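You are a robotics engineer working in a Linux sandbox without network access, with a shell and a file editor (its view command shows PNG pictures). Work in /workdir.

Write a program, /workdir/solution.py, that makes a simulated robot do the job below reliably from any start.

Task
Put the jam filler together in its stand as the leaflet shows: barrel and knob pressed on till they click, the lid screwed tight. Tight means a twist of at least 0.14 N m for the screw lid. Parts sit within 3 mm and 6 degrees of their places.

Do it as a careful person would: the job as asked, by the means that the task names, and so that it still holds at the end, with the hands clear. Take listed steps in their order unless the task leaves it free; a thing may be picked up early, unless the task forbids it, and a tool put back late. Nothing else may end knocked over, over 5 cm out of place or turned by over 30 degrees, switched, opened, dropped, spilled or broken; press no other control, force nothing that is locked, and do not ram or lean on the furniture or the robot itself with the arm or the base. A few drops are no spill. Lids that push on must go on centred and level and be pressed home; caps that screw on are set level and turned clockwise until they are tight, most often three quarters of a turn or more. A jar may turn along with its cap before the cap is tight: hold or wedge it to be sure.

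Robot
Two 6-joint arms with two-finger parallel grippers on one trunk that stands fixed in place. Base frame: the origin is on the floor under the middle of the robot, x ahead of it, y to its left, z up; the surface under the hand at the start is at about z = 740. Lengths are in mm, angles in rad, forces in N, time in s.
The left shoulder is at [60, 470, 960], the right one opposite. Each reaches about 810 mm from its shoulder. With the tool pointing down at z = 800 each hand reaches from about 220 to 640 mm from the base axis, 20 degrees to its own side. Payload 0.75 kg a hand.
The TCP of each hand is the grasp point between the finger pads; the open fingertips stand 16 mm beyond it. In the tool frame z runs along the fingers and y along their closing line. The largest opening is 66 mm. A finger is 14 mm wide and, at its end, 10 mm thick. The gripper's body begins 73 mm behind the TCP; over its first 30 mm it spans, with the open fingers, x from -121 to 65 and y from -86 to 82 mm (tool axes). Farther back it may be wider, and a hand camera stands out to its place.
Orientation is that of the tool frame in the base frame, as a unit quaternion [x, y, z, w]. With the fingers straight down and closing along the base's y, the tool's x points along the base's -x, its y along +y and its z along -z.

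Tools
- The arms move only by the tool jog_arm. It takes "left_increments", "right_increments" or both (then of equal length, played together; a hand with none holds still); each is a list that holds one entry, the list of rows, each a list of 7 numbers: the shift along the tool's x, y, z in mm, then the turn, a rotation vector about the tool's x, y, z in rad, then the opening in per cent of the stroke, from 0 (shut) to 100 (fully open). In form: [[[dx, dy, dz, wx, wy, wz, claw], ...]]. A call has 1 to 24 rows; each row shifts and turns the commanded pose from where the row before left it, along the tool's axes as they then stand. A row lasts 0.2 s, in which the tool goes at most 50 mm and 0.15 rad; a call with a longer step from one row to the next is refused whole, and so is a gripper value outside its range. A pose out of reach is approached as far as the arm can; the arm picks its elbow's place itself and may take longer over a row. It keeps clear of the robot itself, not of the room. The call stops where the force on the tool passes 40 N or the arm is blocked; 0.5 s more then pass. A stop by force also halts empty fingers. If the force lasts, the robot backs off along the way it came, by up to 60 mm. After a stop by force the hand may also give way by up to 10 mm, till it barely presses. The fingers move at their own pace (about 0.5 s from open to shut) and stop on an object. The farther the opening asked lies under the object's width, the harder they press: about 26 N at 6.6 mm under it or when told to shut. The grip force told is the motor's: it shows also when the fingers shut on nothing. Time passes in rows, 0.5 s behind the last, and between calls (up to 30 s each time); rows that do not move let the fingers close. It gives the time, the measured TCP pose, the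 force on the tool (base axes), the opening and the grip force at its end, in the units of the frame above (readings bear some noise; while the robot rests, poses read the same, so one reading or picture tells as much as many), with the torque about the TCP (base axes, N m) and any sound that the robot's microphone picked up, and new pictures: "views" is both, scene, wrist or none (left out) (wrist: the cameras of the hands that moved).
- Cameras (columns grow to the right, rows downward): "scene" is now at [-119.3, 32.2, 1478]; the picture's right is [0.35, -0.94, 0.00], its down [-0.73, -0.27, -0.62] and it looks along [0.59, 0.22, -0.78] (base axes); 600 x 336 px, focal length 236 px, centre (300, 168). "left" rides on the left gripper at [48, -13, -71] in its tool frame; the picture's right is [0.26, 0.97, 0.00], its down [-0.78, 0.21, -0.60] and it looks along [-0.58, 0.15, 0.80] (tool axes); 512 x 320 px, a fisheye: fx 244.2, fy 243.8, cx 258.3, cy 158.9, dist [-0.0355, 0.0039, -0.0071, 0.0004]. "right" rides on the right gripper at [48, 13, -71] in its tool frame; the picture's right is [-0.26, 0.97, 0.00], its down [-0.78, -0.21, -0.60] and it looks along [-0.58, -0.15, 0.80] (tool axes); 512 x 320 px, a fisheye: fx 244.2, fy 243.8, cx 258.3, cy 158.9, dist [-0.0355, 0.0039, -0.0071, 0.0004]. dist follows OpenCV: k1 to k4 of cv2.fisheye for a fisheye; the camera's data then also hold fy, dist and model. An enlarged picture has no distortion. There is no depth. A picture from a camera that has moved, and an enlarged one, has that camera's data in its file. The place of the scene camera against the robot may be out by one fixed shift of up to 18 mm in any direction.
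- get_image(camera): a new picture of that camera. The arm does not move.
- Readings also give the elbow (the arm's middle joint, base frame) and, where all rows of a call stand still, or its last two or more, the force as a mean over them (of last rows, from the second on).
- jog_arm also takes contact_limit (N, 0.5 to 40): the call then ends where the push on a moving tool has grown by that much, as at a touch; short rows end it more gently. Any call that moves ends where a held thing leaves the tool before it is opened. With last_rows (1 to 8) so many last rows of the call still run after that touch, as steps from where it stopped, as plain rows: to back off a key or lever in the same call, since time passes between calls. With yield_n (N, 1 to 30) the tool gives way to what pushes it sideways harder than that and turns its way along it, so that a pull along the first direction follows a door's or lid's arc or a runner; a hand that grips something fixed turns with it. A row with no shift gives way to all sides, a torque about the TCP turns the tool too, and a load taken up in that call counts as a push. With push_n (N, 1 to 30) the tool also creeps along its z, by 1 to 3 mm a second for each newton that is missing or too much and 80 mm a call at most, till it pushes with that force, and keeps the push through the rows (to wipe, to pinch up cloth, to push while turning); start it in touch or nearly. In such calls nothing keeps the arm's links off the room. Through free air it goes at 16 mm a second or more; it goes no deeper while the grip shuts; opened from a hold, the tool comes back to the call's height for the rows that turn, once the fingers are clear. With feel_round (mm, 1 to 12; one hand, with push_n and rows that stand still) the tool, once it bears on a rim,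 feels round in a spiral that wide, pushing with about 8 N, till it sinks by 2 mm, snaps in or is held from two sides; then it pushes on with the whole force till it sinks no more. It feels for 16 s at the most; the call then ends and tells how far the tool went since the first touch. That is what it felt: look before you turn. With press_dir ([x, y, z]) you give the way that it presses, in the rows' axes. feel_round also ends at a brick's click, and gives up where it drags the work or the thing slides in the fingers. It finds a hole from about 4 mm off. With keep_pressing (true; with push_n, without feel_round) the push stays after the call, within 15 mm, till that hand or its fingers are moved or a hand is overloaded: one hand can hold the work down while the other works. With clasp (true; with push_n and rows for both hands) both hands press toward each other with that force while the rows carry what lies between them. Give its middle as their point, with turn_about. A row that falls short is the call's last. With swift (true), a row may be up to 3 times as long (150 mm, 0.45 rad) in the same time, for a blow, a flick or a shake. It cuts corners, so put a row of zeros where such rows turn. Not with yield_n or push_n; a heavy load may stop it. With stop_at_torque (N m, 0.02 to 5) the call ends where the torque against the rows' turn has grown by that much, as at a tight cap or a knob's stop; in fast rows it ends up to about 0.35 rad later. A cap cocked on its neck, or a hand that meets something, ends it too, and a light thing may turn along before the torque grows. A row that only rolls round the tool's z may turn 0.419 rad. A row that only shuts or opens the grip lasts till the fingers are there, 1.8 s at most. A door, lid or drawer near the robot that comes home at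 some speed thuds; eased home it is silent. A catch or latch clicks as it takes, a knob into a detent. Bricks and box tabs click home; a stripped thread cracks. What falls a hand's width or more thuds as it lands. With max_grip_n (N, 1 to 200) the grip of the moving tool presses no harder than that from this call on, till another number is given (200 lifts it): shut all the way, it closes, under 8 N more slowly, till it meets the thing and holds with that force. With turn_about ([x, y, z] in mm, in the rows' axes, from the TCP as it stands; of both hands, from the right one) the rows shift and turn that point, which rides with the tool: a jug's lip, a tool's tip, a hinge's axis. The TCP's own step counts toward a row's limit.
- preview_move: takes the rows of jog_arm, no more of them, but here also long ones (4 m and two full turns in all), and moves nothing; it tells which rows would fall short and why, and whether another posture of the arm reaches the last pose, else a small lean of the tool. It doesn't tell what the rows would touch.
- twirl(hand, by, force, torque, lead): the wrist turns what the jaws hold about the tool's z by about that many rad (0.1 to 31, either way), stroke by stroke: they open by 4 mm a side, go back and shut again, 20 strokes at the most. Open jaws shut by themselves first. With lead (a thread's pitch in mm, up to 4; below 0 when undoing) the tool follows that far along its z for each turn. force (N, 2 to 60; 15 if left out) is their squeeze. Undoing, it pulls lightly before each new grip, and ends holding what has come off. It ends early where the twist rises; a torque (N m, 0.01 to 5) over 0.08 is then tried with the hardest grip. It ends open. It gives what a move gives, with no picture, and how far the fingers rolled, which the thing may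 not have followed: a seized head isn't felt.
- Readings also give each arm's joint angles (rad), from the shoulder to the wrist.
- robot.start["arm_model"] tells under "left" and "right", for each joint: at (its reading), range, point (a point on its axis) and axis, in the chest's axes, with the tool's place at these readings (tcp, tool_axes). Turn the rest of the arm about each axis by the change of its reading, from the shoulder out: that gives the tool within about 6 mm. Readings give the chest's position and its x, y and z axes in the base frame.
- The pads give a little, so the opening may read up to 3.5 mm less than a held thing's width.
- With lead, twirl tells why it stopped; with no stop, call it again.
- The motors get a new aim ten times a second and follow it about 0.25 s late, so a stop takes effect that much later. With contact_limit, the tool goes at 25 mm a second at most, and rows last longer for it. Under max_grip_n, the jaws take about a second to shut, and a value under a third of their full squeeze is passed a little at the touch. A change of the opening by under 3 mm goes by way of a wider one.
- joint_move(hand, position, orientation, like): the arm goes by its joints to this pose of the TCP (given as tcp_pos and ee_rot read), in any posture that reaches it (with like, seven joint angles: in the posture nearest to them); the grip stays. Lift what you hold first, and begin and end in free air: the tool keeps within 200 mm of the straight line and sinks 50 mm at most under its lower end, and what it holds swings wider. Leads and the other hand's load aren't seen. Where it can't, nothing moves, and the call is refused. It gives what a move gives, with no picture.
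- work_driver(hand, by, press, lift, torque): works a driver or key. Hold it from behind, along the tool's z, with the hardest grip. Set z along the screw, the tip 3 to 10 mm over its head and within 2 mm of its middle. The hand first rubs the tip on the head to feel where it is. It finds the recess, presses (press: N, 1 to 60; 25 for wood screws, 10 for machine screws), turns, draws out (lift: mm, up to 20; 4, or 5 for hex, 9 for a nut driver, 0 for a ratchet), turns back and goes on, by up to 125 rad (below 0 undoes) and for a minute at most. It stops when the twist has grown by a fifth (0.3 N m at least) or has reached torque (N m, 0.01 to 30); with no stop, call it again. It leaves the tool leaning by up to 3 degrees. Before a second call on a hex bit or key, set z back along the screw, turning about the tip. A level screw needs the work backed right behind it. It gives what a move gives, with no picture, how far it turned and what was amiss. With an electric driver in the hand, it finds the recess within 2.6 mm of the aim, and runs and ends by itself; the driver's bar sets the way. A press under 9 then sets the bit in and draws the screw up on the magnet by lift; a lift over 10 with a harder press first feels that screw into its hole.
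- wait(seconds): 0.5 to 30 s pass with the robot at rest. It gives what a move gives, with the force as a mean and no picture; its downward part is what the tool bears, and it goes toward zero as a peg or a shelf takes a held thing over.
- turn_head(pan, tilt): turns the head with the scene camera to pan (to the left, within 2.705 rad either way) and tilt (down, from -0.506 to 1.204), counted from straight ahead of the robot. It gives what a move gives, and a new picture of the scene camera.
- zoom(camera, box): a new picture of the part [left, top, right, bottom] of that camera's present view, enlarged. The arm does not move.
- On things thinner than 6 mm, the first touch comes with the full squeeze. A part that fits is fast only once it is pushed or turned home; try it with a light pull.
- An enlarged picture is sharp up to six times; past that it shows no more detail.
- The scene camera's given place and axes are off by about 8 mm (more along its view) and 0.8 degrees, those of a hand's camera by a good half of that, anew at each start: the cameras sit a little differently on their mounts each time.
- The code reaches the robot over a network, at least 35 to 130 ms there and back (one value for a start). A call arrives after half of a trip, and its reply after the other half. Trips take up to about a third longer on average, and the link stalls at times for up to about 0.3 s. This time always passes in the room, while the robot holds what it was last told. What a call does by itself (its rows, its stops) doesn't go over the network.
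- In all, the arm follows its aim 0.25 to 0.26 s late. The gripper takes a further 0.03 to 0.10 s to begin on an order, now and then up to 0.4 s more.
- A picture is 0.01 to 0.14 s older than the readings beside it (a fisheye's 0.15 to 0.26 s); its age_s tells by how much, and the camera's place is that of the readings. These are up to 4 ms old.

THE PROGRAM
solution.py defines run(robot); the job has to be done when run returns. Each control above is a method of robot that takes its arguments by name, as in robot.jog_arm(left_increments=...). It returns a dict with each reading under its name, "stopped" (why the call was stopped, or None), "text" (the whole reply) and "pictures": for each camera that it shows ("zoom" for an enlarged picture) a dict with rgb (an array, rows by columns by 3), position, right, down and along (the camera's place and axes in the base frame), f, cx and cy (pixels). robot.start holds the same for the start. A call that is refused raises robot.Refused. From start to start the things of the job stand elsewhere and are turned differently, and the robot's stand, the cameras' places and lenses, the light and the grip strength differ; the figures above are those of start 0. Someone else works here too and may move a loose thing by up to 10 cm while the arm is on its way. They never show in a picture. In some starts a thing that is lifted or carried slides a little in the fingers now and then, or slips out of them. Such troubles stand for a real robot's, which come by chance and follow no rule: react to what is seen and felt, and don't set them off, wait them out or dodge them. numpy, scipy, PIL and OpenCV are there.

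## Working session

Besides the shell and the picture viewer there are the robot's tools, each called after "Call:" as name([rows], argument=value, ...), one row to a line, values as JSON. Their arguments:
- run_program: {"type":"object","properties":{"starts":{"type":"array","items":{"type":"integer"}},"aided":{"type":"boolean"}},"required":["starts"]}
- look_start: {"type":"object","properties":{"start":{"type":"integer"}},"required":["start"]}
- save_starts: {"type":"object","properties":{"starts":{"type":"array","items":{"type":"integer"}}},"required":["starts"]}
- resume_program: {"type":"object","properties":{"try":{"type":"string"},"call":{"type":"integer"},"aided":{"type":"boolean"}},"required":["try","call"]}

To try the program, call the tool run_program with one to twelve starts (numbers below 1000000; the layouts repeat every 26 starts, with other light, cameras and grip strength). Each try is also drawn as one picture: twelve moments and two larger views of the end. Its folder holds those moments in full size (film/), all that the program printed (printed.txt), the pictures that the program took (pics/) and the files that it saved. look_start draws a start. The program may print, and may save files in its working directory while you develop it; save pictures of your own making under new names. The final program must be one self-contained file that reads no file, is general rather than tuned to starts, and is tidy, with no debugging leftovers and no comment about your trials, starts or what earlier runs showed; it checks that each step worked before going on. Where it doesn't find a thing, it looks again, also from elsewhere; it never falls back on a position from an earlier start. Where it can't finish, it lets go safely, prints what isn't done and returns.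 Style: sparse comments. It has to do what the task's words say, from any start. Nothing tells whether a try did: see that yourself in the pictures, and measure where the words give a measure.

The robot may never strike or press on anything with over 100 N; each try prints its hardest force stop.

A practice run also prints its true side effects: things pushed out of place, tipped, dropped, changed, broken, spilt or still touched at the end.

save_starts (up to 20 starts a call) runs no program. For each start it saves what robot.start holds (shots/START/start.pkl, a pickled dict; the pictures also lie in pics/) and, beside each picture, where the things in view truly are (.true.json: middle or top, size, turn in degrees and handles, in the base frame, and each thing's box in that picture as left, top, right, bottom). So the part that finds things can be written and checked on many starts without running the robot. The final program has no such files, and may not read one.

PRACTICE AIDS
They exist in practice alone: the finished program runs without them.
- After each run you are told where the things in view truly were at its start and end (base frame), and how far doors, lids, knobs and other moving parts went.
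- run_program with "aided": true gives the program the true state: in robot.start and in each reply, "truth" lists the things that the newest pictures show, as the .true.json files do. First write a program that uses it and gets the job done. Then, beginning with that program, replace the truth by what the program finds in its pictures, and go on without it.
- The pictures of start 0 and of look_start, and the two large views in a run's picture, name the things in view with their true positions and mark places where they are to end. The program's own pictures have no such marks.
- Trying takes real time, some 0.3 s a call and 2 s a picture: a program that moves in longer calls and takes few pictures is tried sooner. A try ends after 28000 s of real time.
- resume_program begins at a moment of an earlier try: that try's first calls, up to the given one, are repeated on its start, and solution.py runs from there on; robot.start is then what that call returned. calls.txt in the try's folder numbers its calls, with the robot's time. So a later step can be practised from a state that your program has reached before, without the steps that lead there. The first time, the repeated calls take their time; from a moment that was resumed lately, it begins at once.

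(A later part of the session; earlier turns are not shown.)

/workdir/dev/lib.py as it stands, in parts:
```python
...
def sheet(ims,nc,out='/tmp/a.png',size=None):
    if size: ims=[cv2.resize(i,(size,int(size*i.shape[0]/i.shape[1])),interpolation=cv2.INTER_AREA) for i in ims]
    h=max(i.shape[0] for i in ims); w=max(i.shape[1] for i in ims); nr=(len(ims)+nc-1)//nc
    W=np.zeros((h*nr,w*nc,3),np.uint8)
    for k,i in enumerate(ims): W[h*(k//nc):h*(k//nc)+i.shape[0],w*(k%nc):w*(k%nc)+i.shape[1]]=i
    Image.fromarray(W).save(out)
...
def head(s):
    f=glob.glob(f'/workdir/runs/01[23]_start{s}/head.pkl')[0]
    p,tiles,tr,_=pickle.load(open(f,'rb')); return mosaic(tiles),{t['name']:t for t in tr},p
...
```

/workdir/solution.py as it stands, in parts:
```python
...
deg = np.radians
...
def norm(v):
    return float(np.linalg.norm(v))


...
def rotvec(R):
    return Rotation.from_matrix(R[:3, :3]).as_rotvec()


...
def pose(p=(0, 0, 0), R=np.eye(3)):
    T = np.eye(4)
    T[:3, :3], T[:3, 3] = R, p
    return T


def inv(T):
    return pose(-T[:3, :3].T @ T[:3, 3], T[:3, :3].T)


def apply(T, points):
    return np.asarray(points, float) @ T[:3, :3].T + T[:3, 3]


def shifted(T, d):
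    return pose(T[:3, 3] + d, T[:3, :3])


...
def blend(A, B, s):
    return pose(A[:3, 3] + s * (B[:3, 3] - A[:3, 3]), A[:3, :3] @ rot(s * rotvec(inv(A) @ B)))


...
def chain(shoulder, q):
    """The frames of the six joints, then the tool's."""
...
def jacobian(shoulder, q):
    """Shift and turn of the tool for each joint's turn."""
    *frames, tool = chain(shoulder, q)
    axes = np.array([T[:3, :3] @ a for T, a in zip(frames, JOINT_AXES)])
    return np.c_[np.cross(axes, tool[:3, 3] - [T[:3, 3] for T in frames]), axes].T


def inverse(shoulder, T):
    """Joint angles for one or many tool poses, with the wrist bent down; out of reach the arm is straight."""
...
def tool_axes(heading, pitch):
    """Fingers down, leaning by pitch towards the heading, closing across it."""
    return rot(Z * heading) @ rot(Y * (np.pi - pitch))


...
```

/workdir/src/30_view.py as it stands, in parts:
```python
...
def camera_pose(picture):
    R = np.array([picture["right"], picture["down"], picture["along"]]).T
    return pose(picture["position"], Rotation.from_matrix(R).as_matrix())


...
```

```bash
cd /workdir; cat > src/50_arm.py <<'E'
# ---------------------------------------------------------------- one arm

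class Arm:
    """Moves one arm by its readings, allowing for the slack of its joints and for their zero offsets."""

    def __init__(self, robot, side):
        self.robot, self.side = robot, side
        start = robot.start
        self.shoulder = np.add(start["chest position"], start["arm_model"][side]["point"][1])
        self.signs = np.array([-1, 1, 1, -1, 1, -1]) if side == "left" else np.ones(6)
        self.offsets, self.bias, self.way = np.zeros((3, 6))
        self.claw, self.adrift, self.sounds = 100.0, False, ""
        self.read(start)
        self.command = self.q.copy()
        self.fisheye = start["pictures"][side]
        self.lens = inv(self.hand) @ camera_pose(self.fisheye)

    def read(self, reply):
        q = np.array(reply[f"{self.side}_joint angles"])[[0, 1, 3, 4, 5, 6]] * self.signs
        rounding = reply[f"{self.side}_tcp_pos"] - self.tool(q)[:3, 3]
        self.q = q + np.linalg.pinv(jacobian(self.shoulder, q)[:3]) @ rounding
        self.force = np.array(reply[f"{self.side}_contact_force"])
        self.torque = np.array(reply[f"{self.side}_wrist_torque"])
        self.opening = reply[f"{self.side}_opening"]
        self.reply = reply
        return reply

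    def tool(self, q):
        return chain(self.shoulder, q)[-1]

    @property
    def hand(self):
        return self.tool(self.q + self.offsets)

    def joints(self, T):
        return inverse(self.shoulder, T) - self.offsets

    def lag(self, q, way):
        """Reading minus command, for joints that last turned that way."""
        out = norm((chain(self.shoulder, q)[4][:3, 3] - self.shoulder)[:2])
        rising = np.array([-2.3, 0.045 * out - 15, -2, -2.5, -1, -2])
        falling = np.array([2.7, 0.1 * out - 2, 10, 1, 5, 3])
        return (rising * (1 + way) + falling * (1 - way)) / 2000

    def jog(self, commands, **options):
        """Runs through these joint commands; false if the robot stopped on the way."""
        rows, at = [], self.tool(self.command)
        for command in commands:
            step = inv(at) @ self.tool(command)
            count = int(max(norm(step[:3, 3]) / 48, norm(rotvec(step)) / 0.145)) + 1
            for i in range(count):
                row = inv(blend(pose(), step, i / count)) @ blend(pose(), step, (i + 1) / count)
                rows.append([*map(float, row[:3, 3]), *map(float, rotvec(row)), self.claw])
            at = at @ step
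        self.command = commands[-1]
        for i in range(0, len(rows), 24):
            if self.read(self.robot.jog_arm(**{f"{self.side}_increments": [rows[i:i + 24]]}, **options))["stopped"]:
                log("STOPPED", self.side, self.reply["stopped"])  # DBG
                self.command, self.way, self.adrift = self.q - self.lag(self.q, 0), np.zeros(6), True
                self.bias = np.zeros(6)
                return False
        return True

    def follow(self, path, free=True, **options):
        """Passes through these joint readings. In free air it learns how far the joints fall short."""
        before, at, commands = self.q, self.q, []
        for q in path:
            self.way = np.where(abs(q - at) > 0.001, np.sign(q - at), 0.6 * self.way)
            commands.append(q - self.lag(q, self.way) - self.bias)
            at = q
        if not self.jog(commands, **options):
            return False
        if free:
            moved = abs(self.q - before) > 0.001
            self.bias += np.where(moved, 0.7, 0.5) * (abs(self.way) == 1) * (self.q - at)
        return True

    def line(self, goal, stride=25, **options):
        start = self.hand
        step = inv(start) @ goal
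        count = int(max(norm(step[:3, 3]) / stride, norm(rotvec(step)) / 0.1)) + 1
        return self.follow([self.joints(blend(start, goal, (i + 1) / count)) for i in range(count)], **options)

    def settle(self, goal, point=(0, 0, 0), within=0.6, tries=8):
        """Brings this point of the hand to where the goal has it; the last bit by the wrist, which has least slack."""
        for _ in range(tries):
            hand = self.hand
            miss, turn = apply(goal, point) - apply(hand, point), rotvec(goal @ inv(hand))
            log("  settle", miss, np.degrees(turn))  # DBG
            if abs(miss[2]) > 1.2 + within or norm(miss[:2]) > 2.5 + within or norm(turn) > deg(1.3):
                path = [self.joints(goal)]
            elif norm(miss[:2]) > within:
                J = jacobian(self.shoulder, self.q + self.offsets)
                J[:3] += np.cross(J[3:].T, hand[:3, :3] @ point).T
                weights = np.array([1, 1, 0.3, 30, 30, 30])
                A = np.vstack([J * weights[:, None], np.diag([400, 400, 400, 20, 20, 20])])
                move = np.linalg.lstsq(A, np.r_[np.r_[miss, turn] * weights, np.zeros(6)], rcond=None)[0]
                path = [self.q + move]
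            else:
                return True
            if not self.follow(path):
                break
        return False


E
cat > dev/dbg.py <<'E'
import pickle, os, time
np.set_printoptions(precision=1, suppress=True, linewidth=200)
LOG=open('log.txt','a')
def log(*a):
    print(*a,file=LOG,flush=True)
E
cat > /tmp/e.py <<'E'
def run(robot):
    rng=np.random.default_rng(1)
    robot.joint_move(hand='left',position=[290,540,1080],orientation=Rotation.from_matrix(tool_axes(0.3,0)).as_quat().tolist())
    a=Arm(robot,'right'); out=[]
    log(a.shoulder)
    for p,h,pitch in [((400,-300,950),0.5,0.0),((520,-150,950),0.9,0.45),((420,-30,930),0.9,0.5)]:
        T=pose(p,tool_axes(h,pitch)); a.line(T); log('goal',p); log(a.settle(T))
        for k in range(4):
            T=shifted(T,rng.normal(size=3)*[2,2,0]-Z*3); log('small'); log(a.settle(T))
    a.claw=0
    for p,h,pitch in [((400,-330,800),0.4,0.0),((400,-330,800),0.4,0.5),((400,-330,800),1.7,0.5),((600,-330,800),0.2,0.4)]:
        T=pose(p,tool_axes(h,pitch)); a.line(shifted(a.hand,Z*(930-a.hand[2,3]))); a.line(shifted(T,Z*130)); a.line(T); a.settle(T)
        log('press',p,h,pitch); f0=None
        for k in range(40):
            T=shifted(T,-Z*4); ok=a.line(T,free=False)
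            f0=a.force if f0 is None else f0
            tau=jacobian(a.shoulder,a.q).T@np.r_[a.force/1000,a.torque]
            log(T[:3,3]-a.hand[:3,3],a.hand[2,3].round(1),a.force,(a.q-a.command)*1000,tau)
            out.append((a.q,a.command,a.force,a.torque,p,h,pitch))
            if not ok or abs(a.force[2]-f0[2])>24: break
    pickle.dump(out,open('press.pkl','wb'))
    a.line(shifted(a.hand,Z*100))
    log({k:v for k,v in a.reply.items() if k!='pictures' and k!='truth'})
E
cat > build.sh <<'E'
#!/bin/bash
# usage: build.sh [extra.py]  -> debug build;  build.sh final -> tidy build
cd /workdir
if [ "$1" = final ]; then cat src/*.py | grep -v '# DBG$' > solution.py; else (cat src/*.py; echo; cat dev/dbg.py $1) > solution.py; fi
python3 -m py_compile solution.py && rm -rf __pycache__
E
chmod +x build.sh; ./build.sh /tmp/e.py
```

```text
(no output)
```

Call:
run_program(starts=[6], aided=true)

```text
start 6: the program ran to its end; ended at 202 s after 207 calls; force stops 4, the hardest at 54 N; side effects: none; picture: runs/015_start6/film.png
truly, at the start (base frame, mm): filler stand middle [418.0, -115.0, 782.0], turned -152.0 degrees; long nozzle middle [310.0, 131.0, 781.0], turned 8.0 degrees; piston middle [519.0, 110.0, 805.0], turned -105.0 degrees; stop collar middle [445.0, 150.0, 755.0], turned 65.0 degrees; barrel middle [471.0, 239.0, 789.0], turned -142.0 degrees; screw lid middle [449.0, 343.0, 757.0], turned 68.0 degrees; knob middle [335.0, 42.0, 751.0], turned -37.0 degrees; drying board middle [440.0, 200.0, 777.0], turned -90.0 degrees
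truly, at the end (base frame, mm): filler stand middle [418.0, -115.0, 782.0], turned -152.0 degrees; long nozzle middle [310.0, 131.0, 781.0], turned 8.0 degrees; piston middle [519.0, 110.0, 805.0], turned -105.0 degrees; stop collar middle [445.0, 150.0, 755.0], turned 65.0 degrees; barrel middle [471.0, 239.0, 789.0], turned -142.0 degrees; screw lid middle [449.0, 343.0, 757.0], turned 68.0 degrees; knob middle [335.0, 42.0, 751.0], turned -37.0 degrees
```

```bash
cd /workdir/runs/015_start6; grep -n -B200 -m1 press log.txt | cut -c1-80 | awk '{printf "%s; ", $0} /True|False/{print ""}' | sed 's/[0-9]*-  settle//g; s/  */ /g'; grep -B9 STOPPED log.txt | cut -c1-170; tail -1 log.txt | cut -c1-1500
```

```text
1-[ 60.1 -469.9 960. ]; 2-goal (400, -300, 950); [-0.5 -2.8 -7.4] [-0.9 0.7 0.1]; [-0.3 -1.2 -1.5] [-0.6 0.2 0.2]; [ 0.5 -0.8 -1.1] [-0.5 -0.1 0.2]; [ 0.7 -0.6 -1. ] [-0.4 -0.1 -0.1]; [-0.3 -0.6 -1.1] [-0.4 0.2 -0.1]; [-0.3 -0.5 -1. ] [-0.4 0.2 -0.1]; 9-True; 
10-small; [ 0.4 1.1 -4. ] [-0.4 0.2 -0.1]; [-0.6 0.5 0.7] [-0.2 0.1 -0. ]; [-0.1 -0.5 2.2] [-0.1 -0.1 0. ]; [2.1 1. 1.8] [ 0.3 -0.6 0. ]; [-0.3 0. 0.1] [-0.1 0.2 0.1]; 16-True; 
17-small; [-2.9 1.9 -2.9] [-0.1 0.2 0.1]; [-0.6 0.8 0.5] [-0.2 0.1 -0.1]; [ 0.5 -0.1 0.4] [-0.2 -0.1 -0. ]; 21-True; 
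22-small; [-0.6 1. -2.6] [-0.2 -0.1 -0. ]; [ 0.3 -0.3 -1. ] [-0.2 0.1 -0. ]; 25-True; 
26-small; [ 0.9 -0.2 -4. ] [-0.2 0.1 -0. ]; [ 0.8 -0.5 0.1] [-0.1 -0.2 -0.1]; [ 0.5 -0.5 0.3] [-0. -0.2 -0.1]; [ 0.5 -0.5 0.3] [-0. -0.2 -0.1]; [-0.2 -0.1 0.6] [ 0. -0. -0.1]; 32-True; 
33-goal (520, -150, 950); [-0.3 -0.3 -2.7] [ 0.2 -0.1 0.2]; [-0.2 -0.5 -0.1] [ 0.1 0.2 -0. ]; 36-True; 
37-small; [-1.7 -0.8 -3.1] [ 0.1 0.2 -0. ]; [-0.1 -0.6 -0.5] [-0. -0. -0.1]; [0.2 0.4 0.4] [ 0. -0.2 0.3]; 41-True; 
42-small; [ 1.4 0.5 -2.6] [ 0. -0.2 0.3]; [0.9 0.5 0. ] [-0.1 -0. -0.3]; [0.8 0.5 0.3] [-0.3 -0.1 -0.1]; [0.2 0.3 0.7] [-0.4 -0. 0.2]; 47-True; 
48-small; [-1.3 -0.3 -2.3] [-0.4 -0. 0.2]; [0.7 0.5 2.2] [ 0. -0.1 0.1]; [0.9 0.6 2.3] [ 0.1 -0.1 0.1]; [0.8 0.5 2.1] [ 0.1 -0.1 0.1]; [0.8 0.1 0.4] [ 0.1 -0.2 -0. ]; [0.6 0.1 0.1] [ 0.1 -0.1 -0. ]; 55-True; 
56-small; [ 0. 2.7 -2.9] [ 0.1 -0.1 -0. ]; [-0.8 -0.1 -1.4] [-0.1 0.3 -0.2]; [-0.5 -0.5 -1.1] [-0.1 0.3 -0.1]; [-0.2 -0.8 -0.9] [-0.1 0.2 -0.1]; [ 0.3 -0.6 -0.7] [ 0. 0. -0.1]; [ 0.2 1.1 -0.4] [0.5 0. 0.4]; [ 0.8 -0.4 -0.8] [ 0.2 0. -0. ]; [ 0.8 -0.6 -1. ] [ 0.1 -0. 0. ]; 65-False; 
66-goal (420, -30, 930); [ 0.3 0.3 -3.3] [ 0.3 0.4 -0.2]; [-0.5 -0.4 -0.5] [0.2 0.3 0.1]; [-0.2 -0.1 -0. ] [ 0.3 0.2 -0. ]; 70-True; 
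71-small; [-5.6 -3.9 -3. ] [ 0.3 0.2 -0. ]; [-1.7 -0.4 -0.7] [0. 0.1 0. ]; [ 0.4 -0.3 0. ] [ 0.1 -0.3 -0.3]; 75-True; 
76-small; [-0.5 0.1 -3. ] [ 0.1 -0.3 -0.3]; [ 0.5 0.2 -1.5] [ 0.1 -0.1 0. ]; 79-True; 
80-small; [ 4.8 -2. -4.5] [ 0.1 -0.1 0. ]; [ 0.2 0.7 -0.2] [-0.1 0.3 0.1]; [0.7 0.2 0.2] [-0.3 0.1 0.1]; [-0.3 0.3 0.1] [-0.3 0.4 0. ]; 85-True; 
86-small; [ 3.8 1.6 -2.9] [-0.3 0.4 0. ]; [0.2 0.8 0.4] [-0. 0.1 -0.1]; [-0.7 0.2 -0.2] [-0.2 0.1 0. ]; [-0.3 -0.2 -0.3] [-0.4 -0. 0.1]; 91-True; 
 [ 0.6 -1.1 1.5] [-0.2 -0.3 -0.1]; [ 0.4 -1.4 2.5] [-0.2 -0.4 -0. ]; [-0.2 -0.4 0.9] [0.2 0.1 0.1]; 95:press (400, -330, 800) 0.4 0.0; [ 0.6 -1.3  0.2] 779.8 [1.  0.6 1.5] [  2.2  -8.8  -9.2  21.7   6.  -16.2] [ 0.  -0.7 -0.7  0.1 -0.1  0. ]
[ 0.5 -1.2 -0.1] 776.1 [1.5 0.7 2.2] [  1.9  -9.8  -9.   21.6   6.1 -16.2] [ 0.  -1.  -1.   0.  -0.2 -0. ]
[ 1.7 -0.7  1. ] 771.0 [-1.8  0.   1.8] [  1.9  -6.5  -7.   21.6  10.5 -16.2] [ 0.3 -0.2  0.6  0.1  0.5  0. ]
[ 0.9 -1.1  0. ] 768.0 [0.5 0.1 1.9] [  2.1  -9.4  -9.2  21.6   8.3 -16.2] [-0.1 -0.7 -0.5  0.  -0.   0. ]
[ 1.3 -0.9  0.1] 763.9 [0.1 0.  1.4] [  2.6  -8.9  -7.2  19.8  10.9 -14.2] [ 0.  -0.4 -0.2 -0.   0.1 -0. ]
[ 1.2 -1.   0.2] 759.8 [-0.6 -0.7  1.5] [  2.8  -8.8  -5.5  19.1   9.6 -14.2] [-0.2 -0.3  0.2 -0.   0.3  0. ]
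[ 0.5 -1.6 -0.1] 756.1 [ 0.3 -0.7  2.9] [  3.5  -9.5  -4.9  18.9   6.5 -12.2] [-0.3 -0.9 -0.4 -0.1  0.1 -0. ]
[ 0.4 -1.6 -4. ] 756.0 [-5.7 -3.3 13.3] [  3.4 -20.1  -4.4  18.7  16.9 -10.2] [-0.3 -3.3  0.8 -0.1  1.6  0. ]
[ 0.2 -1.5 -7.9] 755.9 [-11.5  -5.3  23.7] [  3.5 -31.3  -2.7  16.6  25.   -7.6] [-0.2 -5.7  1.9 -0.1  3.  -0. ]
STOPPED right stopped in row 1 (right hand): the force on the tool passed its limit at 41 N (the readings are from after the stop); the commanded pose is now the measured
--
[-0.7  4.9  0.8] 783.2 [-0.8 -0.8  2.5] [    7.2    -1.5     4.  -9401.8  -110.5  9414.9] [-0.1 -0.6 -0.  -0.   0.  -0. ]
[-2.   5.9  1.1] 778.9 [-1.5 -0.3  1.2] [    7.3     1.4     4.4 -9411.6  -147.2  9424.8] [ 0.1 -0.   0.5 -0.   0.3 -0. ]
[-2.4  6.7  0.7] 775.3 [-0.1 -0.8  1.2] [    8.9     0.3     0.6 -9402.1  -179.4  9413.2] [-0.3 -0.4 -0.1  0.  -0.1  0. ]
[-0.6  7.3  0.5] 771.5 [-1.2 -0.6  1.5] [    8.1    -4.4     2.6 -9447.2  -190.2  9453.4] [-0.1 -0.2  0.4  0.   0.2  0. ]
[-1.3  8.7  1.2] 766.8 [-1.4 -1.3  1.8] [    9.8    -1.1     5.3 -9401.8  -229.4  9415. ] [-0.2 -0.2  0.5 -0.   0.2 -0. ]
[-2.9  9.6  0.9] 763.1 [-2.1  0.1  2. ] [   11.8    -0.5     8.9 -9421.6  -253.   9438.9] [ 0.3 -0.2  0.6  0.   0.3  0. ]
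[-3.  10.3  1.6] 758.4 [-0.3 -0.1  1.2] [    9.7     2.1    -2.8 -9407.4  -286.   9423.6] [ 0.  -0.3  0.  -0.   0.1 -0. ]
[-3.5 10.5  0.5] 755.5 [-5.5 -1.6  8.6] [   12.5    -0.9    -1.6 -9414.   -316.3  9429.5] [ 0.2 -1.8  1.1 -0.   0.4 -0. ]
[-3.8 10.5 -3.3] 755.3 [-14.8  -3.2  22.7] [   19.7   -14.5     0.6 -9390.2  -336.8  9404.7] [ 0.9 -4.9  2.7 -0.1  0.9 -0. ]
STOPPED right stopped in row 1 (right hand): the force on the tool passed its limit at 49 N (the readings are from after the stop); the commanded pose is now the measured
--
[ 298.9  -15.1 -303.9] 971.9 [ 0.8  0.3 -0.3] [   730.   -3168.9   2429.6  -7415.1 -20678.1  -2493.8] [ 0.  -0.  -0.3 -0.   0.1 -0. ]
[ 298.9  -15.1 -307.9] 971.9 [1.3 0.5 0.8] [   730.   -3181.7   2435.   -7424.6 -20674.3  -2482.5] [-0.1 -0.  -0.4  0.1 -0.   0. ]
[ 298.9  -15.1 -311.9] 971.9 [2.1 0.3 1.5] [   730.   -3194.4   2440.5  -7433.9 -20670.7  -2471.2] [-0.2 -0.2 -0.7  0.2 -0.1 -0. ]
[ 298.9  -15.1 -315.9] 971.9 [1.2 0.3 1. ] [   730.   -3207.1   2446.1  -7443.2 -20667.2  -2460.1] [-0.  -0.1 -0.4  0.1 -0.1 -0. ]
[ 298.9  -15.1 -319.9] 971.9 [-0.4 -0.1  1. ] [   730.   -3219.9   2452.   -7452.4 -20663.8  -2449.1] [ 0.2 -0.1  0.1 -0.1 -0.2 -0. ]
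[ 298.9  -15.1 -323.9] 971.9 [0.7 0.3 0.6] [   730.   -3232.7   2458.   -7461.5 -20660.5  -2438.2] [ 0.1 -0.1 -0.3 -0.  -0.  -0. ]
[ 298.9  -15.1 -327.9] 971.9 [ 0.5 -0.3  0.5] [   730.   -3245.5   2464.2  -7470.5 -20657.4  -2427.5] [ 0.  -0.1 -0.2 -0.1 -0.   0. ]
[ 298.9  -15.1 -331.9] 971.9 [ 1.  -0.2  0.8] [   730.   -3258.3   2470.5  -7479.3 -20654.4  -2417. ] [ 0.  -0.1 -0.3 -0.1 -0.1  0. ]
  settle [271.7  98.8 -42.4] [-27.4 -17.1 101.8]
STOPPED right stopped in row 9 (right hand): the force on the tool passed its limit at 54 N (the readings are from after the stop); the commanded pose is now the measured
--
[35.6  5.1  2.6] 781.4 [-4.1 -1.2  0.4] [  -20.3   -53.4   117.4 -3008.6 -1079.6 -3150.1] [-0.   0.6  1.6 -0.1 -0.9 -0. ]
[35.5  5.1  1.8] 778.2 [-3.6 -0.8  2. ] [  -20.2   -54.4   116.5 -3007.9 -1064.9 -3153. ] [ 0.1 -0.3  0.9  0.  -0.7  0. ]
[36.5  4.   1.5] 774.5 [-4.3 -1.1  2.3] [  -17.3   -56.8   121.1 -3007.4 -1045.  -3151.8] [ 0.  -0.2  1.2 -0.  -0.8  0. ]
[37.9  2.7  2.8] 769.2 [-4.2 -1.5  0.6] [  -13.6   -55.4   124.  -3008.5 -1026.4 -3149.7] [-0.2  0.6  1.6 -0.  -0.9  0. ]
[39.6  2.8  3.5] 764.5 [-4.5 -1.8  2.4] [  -13.7   -58.9   136.4 -3000.7  -997.3 -3153.6] [-0.3 -0.2  1.3 -0.  -0.8  0. ]
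[38.1  3.   3.9] 760.1 [-3.8 -0.3  1.8] [  -14.7   -53.9   128.5 -2999.9  -985.1 -3158.5] [ 0.4 -0.   1.1  0.1 -0.8 -0. ]
[39.   1.6  1.3] 758.7 [-6.4 -1.4  3.3] [  -12.6   -60.5   131.5 -2993.   -972.9 -3160.4] [ 0.1 -0.5  1.6  0.  -1.   0.1]
[40.7  1.2 -2.3] 758.3 [-17.3  -3.   15.2] [  -10.6   -71.6   138.5 -2994.5  -962.6 -3156.3] [ 0.8 -4.   3.   0.2 -2.7  0.1]
[40.3  1.3 -6.1] 758.1 [-24.5  -6.1  21.2] [  -12.1   -79.7   139.8 -2986.6  -951.8 -3161.2] [ 0.1 -5.6  4.3  0.  -3.7  0.2]
STOPPED right stopped in row 2 (right hand): the force on the tool passed its limit at 40 N (the readings are from after the stop); the commanded pose is now the measured
{'stopped': None, 'text': "time: 202.2\nleft_tcp_pos: [289.9, 540.0, 1074.8]\nleft_ee_rot: [-0.15, 0.989, -0.001, -0.009]\nleft_contact_force: [0.4, -0.9, 0.0]\nleft_wrist_torque: [0.03, 0.01, 0.0]\nleft_opening: 65.6\nleft_gripper_force: 0.0\nleft_joint angles: [-0.297, -0.379, 0.0, 1.904, 0.0, 1.635, 0.005]\nleft_elbow: [4.8, 452.3, 1261.0]\nright_tcp_pos: [558.8, -332.5, 856.6]\nright_ee_rot: [-0.041, 0.985, 0.058, 0.156]\nright_contact_force: [-0.6, -0.4, -2.7]\nright_wrist_torque: [0.01, -0.09, -0.03]\nright_opening: 0.0\nright_gripper_force: 0.0\nright_joint angles: [0.25, 0.49, 0.0, 1.611, -3.065, -0.712, -3.026]\nright_elbow: [248.8, -420.5, 1197.1]\nright joints allow a turn about the tool's z of: [5.934, 0.0]\nchest position: [-0.0, -0.0, 959.9]\nchest axes: [[1.0, 0.0, 0.0], [0.0, 1.0, 0.0], [0.0, 0.0, 1.0]]\nhead pan, tilt: [0.316, 0.99]\nstops so far: 4, the hardest at 54 N", 'time': 202.2, 'left_tcp_pos': [289.9, 540.0, 1074.8], 'left_ee_rot': [-0.15, 0.989, -0.001, -0.009], 'left_contact_force': [0.4, -0.9, 0.0], 'left_wrist_torque': [0.03, 0.01, 0.0], 'left_opening': 65.6, 'left_gripper_force': 0.0, 'left_joint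 angles': [-0.297, -0.379, 0.0, 1.904, 0.0, 1.635, 0.005], 'left_elbow': [4.8, 452.3, 1261.0], 'right_tcp_pos': [558.8, -332.5, 856.6], 'right_ee_rot': [-0.041, 0.985, 0.058, 0.156], 'right_contact_force': [-0.6, -0.4, -2.7], 'right_wrist_torque': [0.01, -0.09, -0.03], 'right_opening': 0.0, 'right_gripper_force': 0.0, 'right_joint angles': [0.25, 0.49, 0
```

```bash
cd /workdir; cat > /tmp/e.py <<'E'
def run(robot):
    robot.joint_move(hand='left',position=[290,540,1080],orientation=Rotation.from_matrix(tool_axes(0.3,0)).as_quat().tolist())
    a=Arm(robot,'right'); out=[]
    a.claw=0
    K=np.array([150,230,230,100,150,50.])*1000
    def jm(T):
        q=a.joints(T); assert q[4]>0.25,q
        a.read(robot.joint_move(hand='right',position=T[:3,3].tolist(),orientation=Rotation.from_matrix(T[:3,:3]).as_quat().tolist())); a.command=q; a.bias*=0
    for p,h,pitch in [((580,-300,790),0.3,0.0),((600,-300,790),1.6,0.45),((620,-260,790),0.35,0.4)]:
        T=pose(p,tool_axes(h,pitch)); jm(shifted(T,Z*130)); a.line(T); T=shifted(T,-Z*20); a.line(T); a.settle(T,within=1.5)
        log('press',p,h,pitch); f0=a.force
        for k in range(20):
            T=shifted(T,-Z*1.5); ok=a.line(T,free=False)
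            if a.force[2]-f0[2]>4: break
        q=a.q.copy(); J=jacobian(a.shoulder,q); H=a.hand; J[:3]+=np.cross(J[3:].T,H[:3,2]*16).T
        for F in [(0,0,4),(0,0,8),(0,0,12),(0,0,16),(0,0,20),(0,0,24),(0,0,28),(6,0,24),(0,6,24),(-6,0,24),(0,-6,24),(0,0,24),(0,0,16),(0,0,8)]:
            d=-J[:3].T@np.array(F)/K
            ok=a.jog([q+d-a.lag(q,np.sign(d))-a.bias])
            tau=J.T@np.r_[a.force/1000,0,0,0]
            log(F,a.hand[:3,3]-H[:3,3],np.degrees(rotvec(a.hand@inv(H))),a.force,(a.q-a.command+a.bias)*1000,tau)
            if not ok: break
        a.line(shifted(a.hand,Z*100))
E
./build.sh /tmp/e.py
```

```text
(no output)
```

Call:
run_program(starts=[6], aided=true)

```text
start 6: the program ran to its end; ended at 78 s after 89 calls; force stops 0; side effects: none; picture: runs/016_start6/film.png
truly, at the start (base frame, mm): filler stand middle [418.0, -115.0, 782.0], turned -152.0 degrees; long nozzle middle [310.0, 131.0, 781.0], turned 8.0 degrees; piston middle [519.0, 110.0, 805.0], turned -105.0 degrees; stop collar middle [445.0, 150.0, 755.0], turned 65.0 degrees; barrel middle [471.0, 239.0, 789.0], turned -142.0 degrees; screw lid middle [449.0, 343.0, 757.0], turned 68.0 degrees; knob middle [335.0, 42.0, 751.0], turned -37.0 degrees; drying board middle [440.0, 200.0, 777.0], turned -90.0 degrees
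truly, at the end (base frame, mm): filler stand middle [418.0, -115.0, 782.0], turned -152.0 degrees; long nozzle middle [310.0, 131.0, 781.0], turned 8.0 degrees; piston middle [519.0, 110.0, 805.0], turned -105.0 degrees; stop collar middle [445.0, 150.0, 755.0], turned 65.0 degrees; barrel middle [471.0, 239.0, 789.0], turned -142.0 degrees; screw lid middle [449.0, 343.0, 757.0], turned 68.0 degrees; knob middle [335.0, 42.0, 751.0], turned -37.0 degrees; filler leaflet middle [738.0, 98.0, 873.0], turned -89.0 degrees
```

```bash
cd /workdir/runs/016_start6; grep -v settle log.txt | sed 's/  */ /g'
```

```text
press (580, -300, 790) 0.3 0.0
(0, 0, 4) [ 0. -0.1 -0. ] [ 0. -0. -0.] [-3.2 -1.8 11.1] [ 1.3 -5.3 -5.2 0.6 10. 2. ] [-0.4 -5.3 -1.7 -0.1 0.8 0. ]
(0, 0, 8) [ 0. -0.1 -0. ] [ 0. -0. -0.] [-2.2 -0.6 14. ] [ 1.3 -14.8 -9.9 0.6 10. 2. ] [ 0.1 -7.2 -3. 0. 0.5 -0. ]
(0, 0, 12) [ 0.1 -0.2 -0. ] [ 0. -0.1 -0. ] [ 2.4 -0.4 20.7] [ 1.1 -24.7 -13.8 0.5 8.8 2. ] [ -0.6 -11.8 -6.3 -0.2 -0.5 0. ]
(0, 0, 16) [-0. -0.3 -0. ] [ 0.1 -0.2 -0. ] [ 3.9 2.3 25.2] [ 1. -36.5 -13.9 0.4 4. 2. ] [ 0.5 -14.8 -8.3 0.2 -1. -0. ]
(0, 0, 20) [ 0. -0.4 -0. ] [ 0.1 -0.2 -0. ] [ 5.6 1.9 28.4] [ 0.9 -46.3 -18.1 0.3 3.7 2. ] [ 0. -16.8 -9.7 -0. -1.3 -0. ]
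(0, 0, 24) [ 0.1 -0.4 -0. ] [-0. -0.3 0. ] [ 2.9 0.2 32.4] [ 1.4 -56.5 -21.3 -1.5 1.5 2. ] [ -0.4 -18.4 -9.7 -0.2 -0.6 0. ]
(0, 0, 28) [ 0.1 -0.5 -0. ] [ 0. -0.4 0. ] [ 8. 1.4 38.4] [ 1.2 -66.7 -24.7 -1.6 0.1 2. ] [ -0.6 -22.8 -13.1 -0.2 -1.7 0. ]
(6, 0, 24) [-0.1 -0.5 0.1] [-0. -0.3 0. ] [11. -0.6 34.1] [ -7.9 -63.2 -27.8 -5.1 -14. 2. ] [ -2.2 -20.9 -12.8 -0.8 -2.2 0. ]
(0, 6, 24) [-0.1 -0.3 0.2] [ 0.1 -0.3 -0. ] [ 2.3 7.1 24.4] [ 24.4 -58.9 -23.7 14.9 -6.6 -3. ] [ 3.3 -14.3 -8.1 1.2 -0.9 -0. ]
(-6, 0, 24) [ 0. -0.3 -0. ] [ 0. -0.3 -0.1] [-2.6 1.7 27. ] [ 10.9 -51.5 -11.7 5.7 8.8 -1. ] [ 1.3 -14.3 -6.6 0.5 0.4 -0. ]
(0, -6, 24) [-0. -0.5 0.1] [-0.1 -0.3 -0.1] [ 3. -5.7 28.8] [-21.4 -55.1 -18.2 -14.4 4.6 6. ] [ -3.5 -16. -8.1 -1.2 -0.2 0. ]
(0, 0, 24) [-0. -0.4 0.1] [ 0.1 -0.3 0. ] [ 5.8 0.8 30.5] [ 0.9 -56.8 -21.1 0.3 1.8 1. ] [ -0.6 -18. -10.2 -0.2 -1.2 0. ]
(0, 0, 16) [-0. -0.3 -0. ] [ 0.1 -0.3 -0. ] [-0.6 0.2 23.2] [ 0.7 -37.5 -11.8 1.3 1.6 1. ] [ 0.2 -12.6 -6.1 0.1 0.1 -0. ]
(0, 0, 8) [-0.1 -0.2 0.1] [ 0.1 -0.2 0. ] [-0.3 -0.9 15.3] [ 0.9 -18.8 -2.3 1.4 1.9 1. ] [-0.4 -8.2 -3.9 -0.2 0.1 0. ]
press (600, -300, 790) 1.6 0.45
(0, 0, 4) [ 0. -0.1 0. ] [ 0.3 0. -0.1] [-0.7 -0.3 13. ] [ -0.4 -1.7 -12.1 -7.6 7.4 4.2] [-0. -7.1 -3.4 1. 0.3 -0. ]
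(0, 0, 8) [ 0. -0.2 0. ] [ 0.6 0. -0.4] [ 5.4 0.1 14.9] [ -2.3 -12.2 -13.6 2.6 5.4 2.2] [-0.9 -9.5 -5.9 1.4 -1. -0. ]
(0, 0, 12) [-0.1 -0.3 0. ] [ 0.7 -0.1 -0.5] [ 6.7 -0.3 17. ] [ -2.8 -24.2 -13.3 8.8 1. -0.8] [ -1.4 -11. -6.9 1.5 -1.3 -0. ]
(0, 0, 16) [-0.1 -0.3 0. ] [ 0.7 -0.2 -0.5] [ 6.9 0.7 22.3] [ -2.6 -34.9 -16.2 12.2 -0.9 -0.8] [ -0.8 -14. -8.5 2.1 -1.2 -0. ]
(0, 0, 20) [-0.1 -0.3 0.1] [ 0.7 -0.2 -0.6] [ 0.4 -0.3 25.2] [ -2.4 -45.8 -19.3 15.5 -2.4 -0.8] [ -0.2 -14.2 -7.1 2.1 0.2 -0. ]
(0, 0, 24) [-0.1 -0.3 0.1] [ 0.8 -0.2 -0.6] [ 1.6 0.6 26.9] [ -2.9 -55.4 -23.9 20.7 -2. -0.8] [ 0. -15.5 -8. 2.4 -0. -0. ]
(0, 0, 28) [-0.1 -0.4 0.1] [ 0.8 -0.2 -0.7] [ 7.3 -0.4 33.3] [ -3. -65.8 -27.5 24.1 -3. -0.8] [ -1.5 -20.2 -11.6 2.8 -1.2 -0. ]
(6, 0, 24) [-0.2 -0.4 0.2] [ 0.8 -0.2 -0.7] [ 9.8 -1.1 30.9] [-12.6 -62. -31. 21.8 -17.5 -0.8] [ -2.3 -19.4 -11.8 2.6 -1.8 -0. ]
(0, 6, 24) [-0.2 -0.3 0.2] [ 0.8 -0.1 -0.8] [10.6 7.8 26.7] [ 21.3 -57.2 -23.8 31. -2.3 1.2] [ 2.3 -17.5 -11.3 3.8 -1.8 -0. ]
(-6, 0, 24) [ 0. -0.3 -0.1] [ 0.8 -0.2 -0.8] [ 1.5 0.2 29.3] [ 6.9 -50.3 -13.6 19.6 3.7 1.2] [ -0.2 -16.8 -8.6 2.5 0. -0. ]
(0, -6, 24) [-0.1 -0.5 0. ] [ 0.8 -0.2 -0.9] [ 6.1 -6.8 33.4] [-27.2 -55.9 -19.7 10.6 -6. 2.2] [ -4.8 -19.8 -10.9 1.7 -1.1 -0. ]
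(0, 0, 24) [-0.2 -0.3 0.3] [ 0.7 0.1 -0.8] [-0.8 -1. 24.2] [ -2.8 -54.3 -27.2 18.7 2.3 6.2] [ -0.4 -13.4 -6.4 1.8 0.4 -0. ]
(0, 0, 16) [-0.1 -0.3 0.2] [ 0.7 0.1 -0.8] [-0.3 -0.9 20.9] [ -2.8 -34.4 -18. 12.1 1.5 6.2] [ -0.4 -11.6 -5.7 1.6 0.3 -0. ]
(0, 0, 8) [-0.1 -0.2 0.2] [ 0.7 0.2 -0.5] [-1.3 -0.6 13.8] [ -2.4 -11.9 -15. 2.4 7.8 6.2] [-0.1 -7.4 -3.4 1. 0.4 -0. ]
press (620, -260, 790) 0.35 0.4
(0, 0, 4) [ 0.2 -0. -0.1] [ 0.1 -0.1 -0. ] [ 2.6 1.1 12.5] [ 0. -2. -12.5 -2.4 3.8 5.9] [ 0.1 -8.2 -5.2 -0. -1.6 0. ]
(0, 0, 8) [ 0.2 -0.1 0. ] [ 0.1 -0.1 -0.1] [ 3.1 0.7 15.5] [ -0.3 -12.9 -18. -1.5 1.4 5.9] [ -0.3 -10.1 -6.3 -0.1 -1.9 0. ]
(0, 0, 12) [ 0.1 -0.2 0. ] [ 0.2 -0.1 -0. ] [ 6.3 1.7 16.3] [ -0.7 -24. -22.3 0.4 -2.3 3.9] [ -0.4 -11.3 -7.8 -0.1 -2.7 0. ]
(0, 0, 16) [ 0.1 -0.3 0.1] [ 0.3 -0.1 -0.1] [ 9.6 3. 18.9] [ -1.6 -34.8 -27.9 4.2 -4.4 0.9] [ -0.3 -13.6 -10. -0.1 -3.6 0. ]
(0, 0, 20) [ 0.1 -0.3 0. ] [ 0.1 -0.2 -0.1] [ 8.9 3.7 24.7] [ -0.4 -45.8 -31.9 -2.6 -9.7 7.9] [ 0.2 -17.1 -11.8 0. -4. 0. ]
(0, 0, 24) [ 0.2 -0.4 0.1] [ 0.2 -0.3 0. ] [ 8.4 3.5 28.7] [ -1.1 -56.5 -37.6 0.2 -12.2 1.9] [ 0.2 -19.4 -12.9 0. -4.2 0. ]
(0, 0, 28) [ 0.2 -0.5 0. ] [ 0.1 -0.4 -0. ] [10.3 3.9 34.6] [ -0.7 -67.7 -41.1 -2.8 -18.1 5.9] [ 0. -23.3 -15.6 -0. -5.1 0. ]
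(6, 0, 24) [ 0.1 -0.6 0.1] [ 0.2 -0.5 0. ] [20.2 5. 30.1] [-12. -64.3 -39.9 -4.3 -28.6 3.9] [ -1.5 -22.7 -17.6 -0.3 -6.6 0. ]
(0, 6, 24) [ 0.1 -0.4 0.1] [ 0.3 -0.5 0.1] [15.4 12.2 26. ] [ 24.1 -60.8 -34.6 10.4 -24.2 1.9] [ 3.6 -19.8 -15.5 0.7 -5.9 0. ]
(-6, 0, 24) [ 0.1 -0.3 0.1] [ 0.4 -0.5 -0.1] [ 4. 5.7 20.5] [ 9.4 -53.4 -22.5 10.2 -14. 0.9] [ 2.4 -13.7 -9. 0.4 -2.9 0. ]
(0, -6, 24) [ 0.1 -0.5 0.1] [ 0.2 -0.5 0.3] [12.7 -2.7 25.7] [-26.7 -56.9 -27.8 -4.6 -18.4 -5.1] [ -4.2 -17.9 -12.6 -0.9 -4.3 0. ]
(0, 0, 24) [ 0.1 -0.4 0.1] [ 0.4 -0.5 0.3] [13.1 4.8 26.2] [ -2.3 -58.8 -31.2 7.3 -21.4 -8.1] [ -0.1 -18.9 -13.8 -0.1 -5. 0. ]
(0, 0, 16) [ 0.1 -0.2 0. ] [ 0.2 -0.6 0.3] [ 5.6 2.6 20. ] [ -0.8 -37.4 -19.8 0.3 -17.1 -3.1] [ 0.3 -13.4 -8.9 0. -2.9 0. ]
(0, 0, 8) [ 0.1 -0.1 0.1] [ 0.1 -0.4 0.4] [ 1.3 0.3 10.6] [ -1. -15.4 -11.4 2.4 -7.7 -5.1] [-0.1 -6.7 -4. -0. -1.2 0. ]
```

```bash
cd /workdir; python3 - <<'E'
exec(open('dev/lib.py').read())
ims=[]
for s in (1,3,7,8,10,12,14,17,22,25):
    m,t,p=head(s); ims.append(m['rgb'])
sheet(ims,2,size=900)
E
```

```text
(no output)
```

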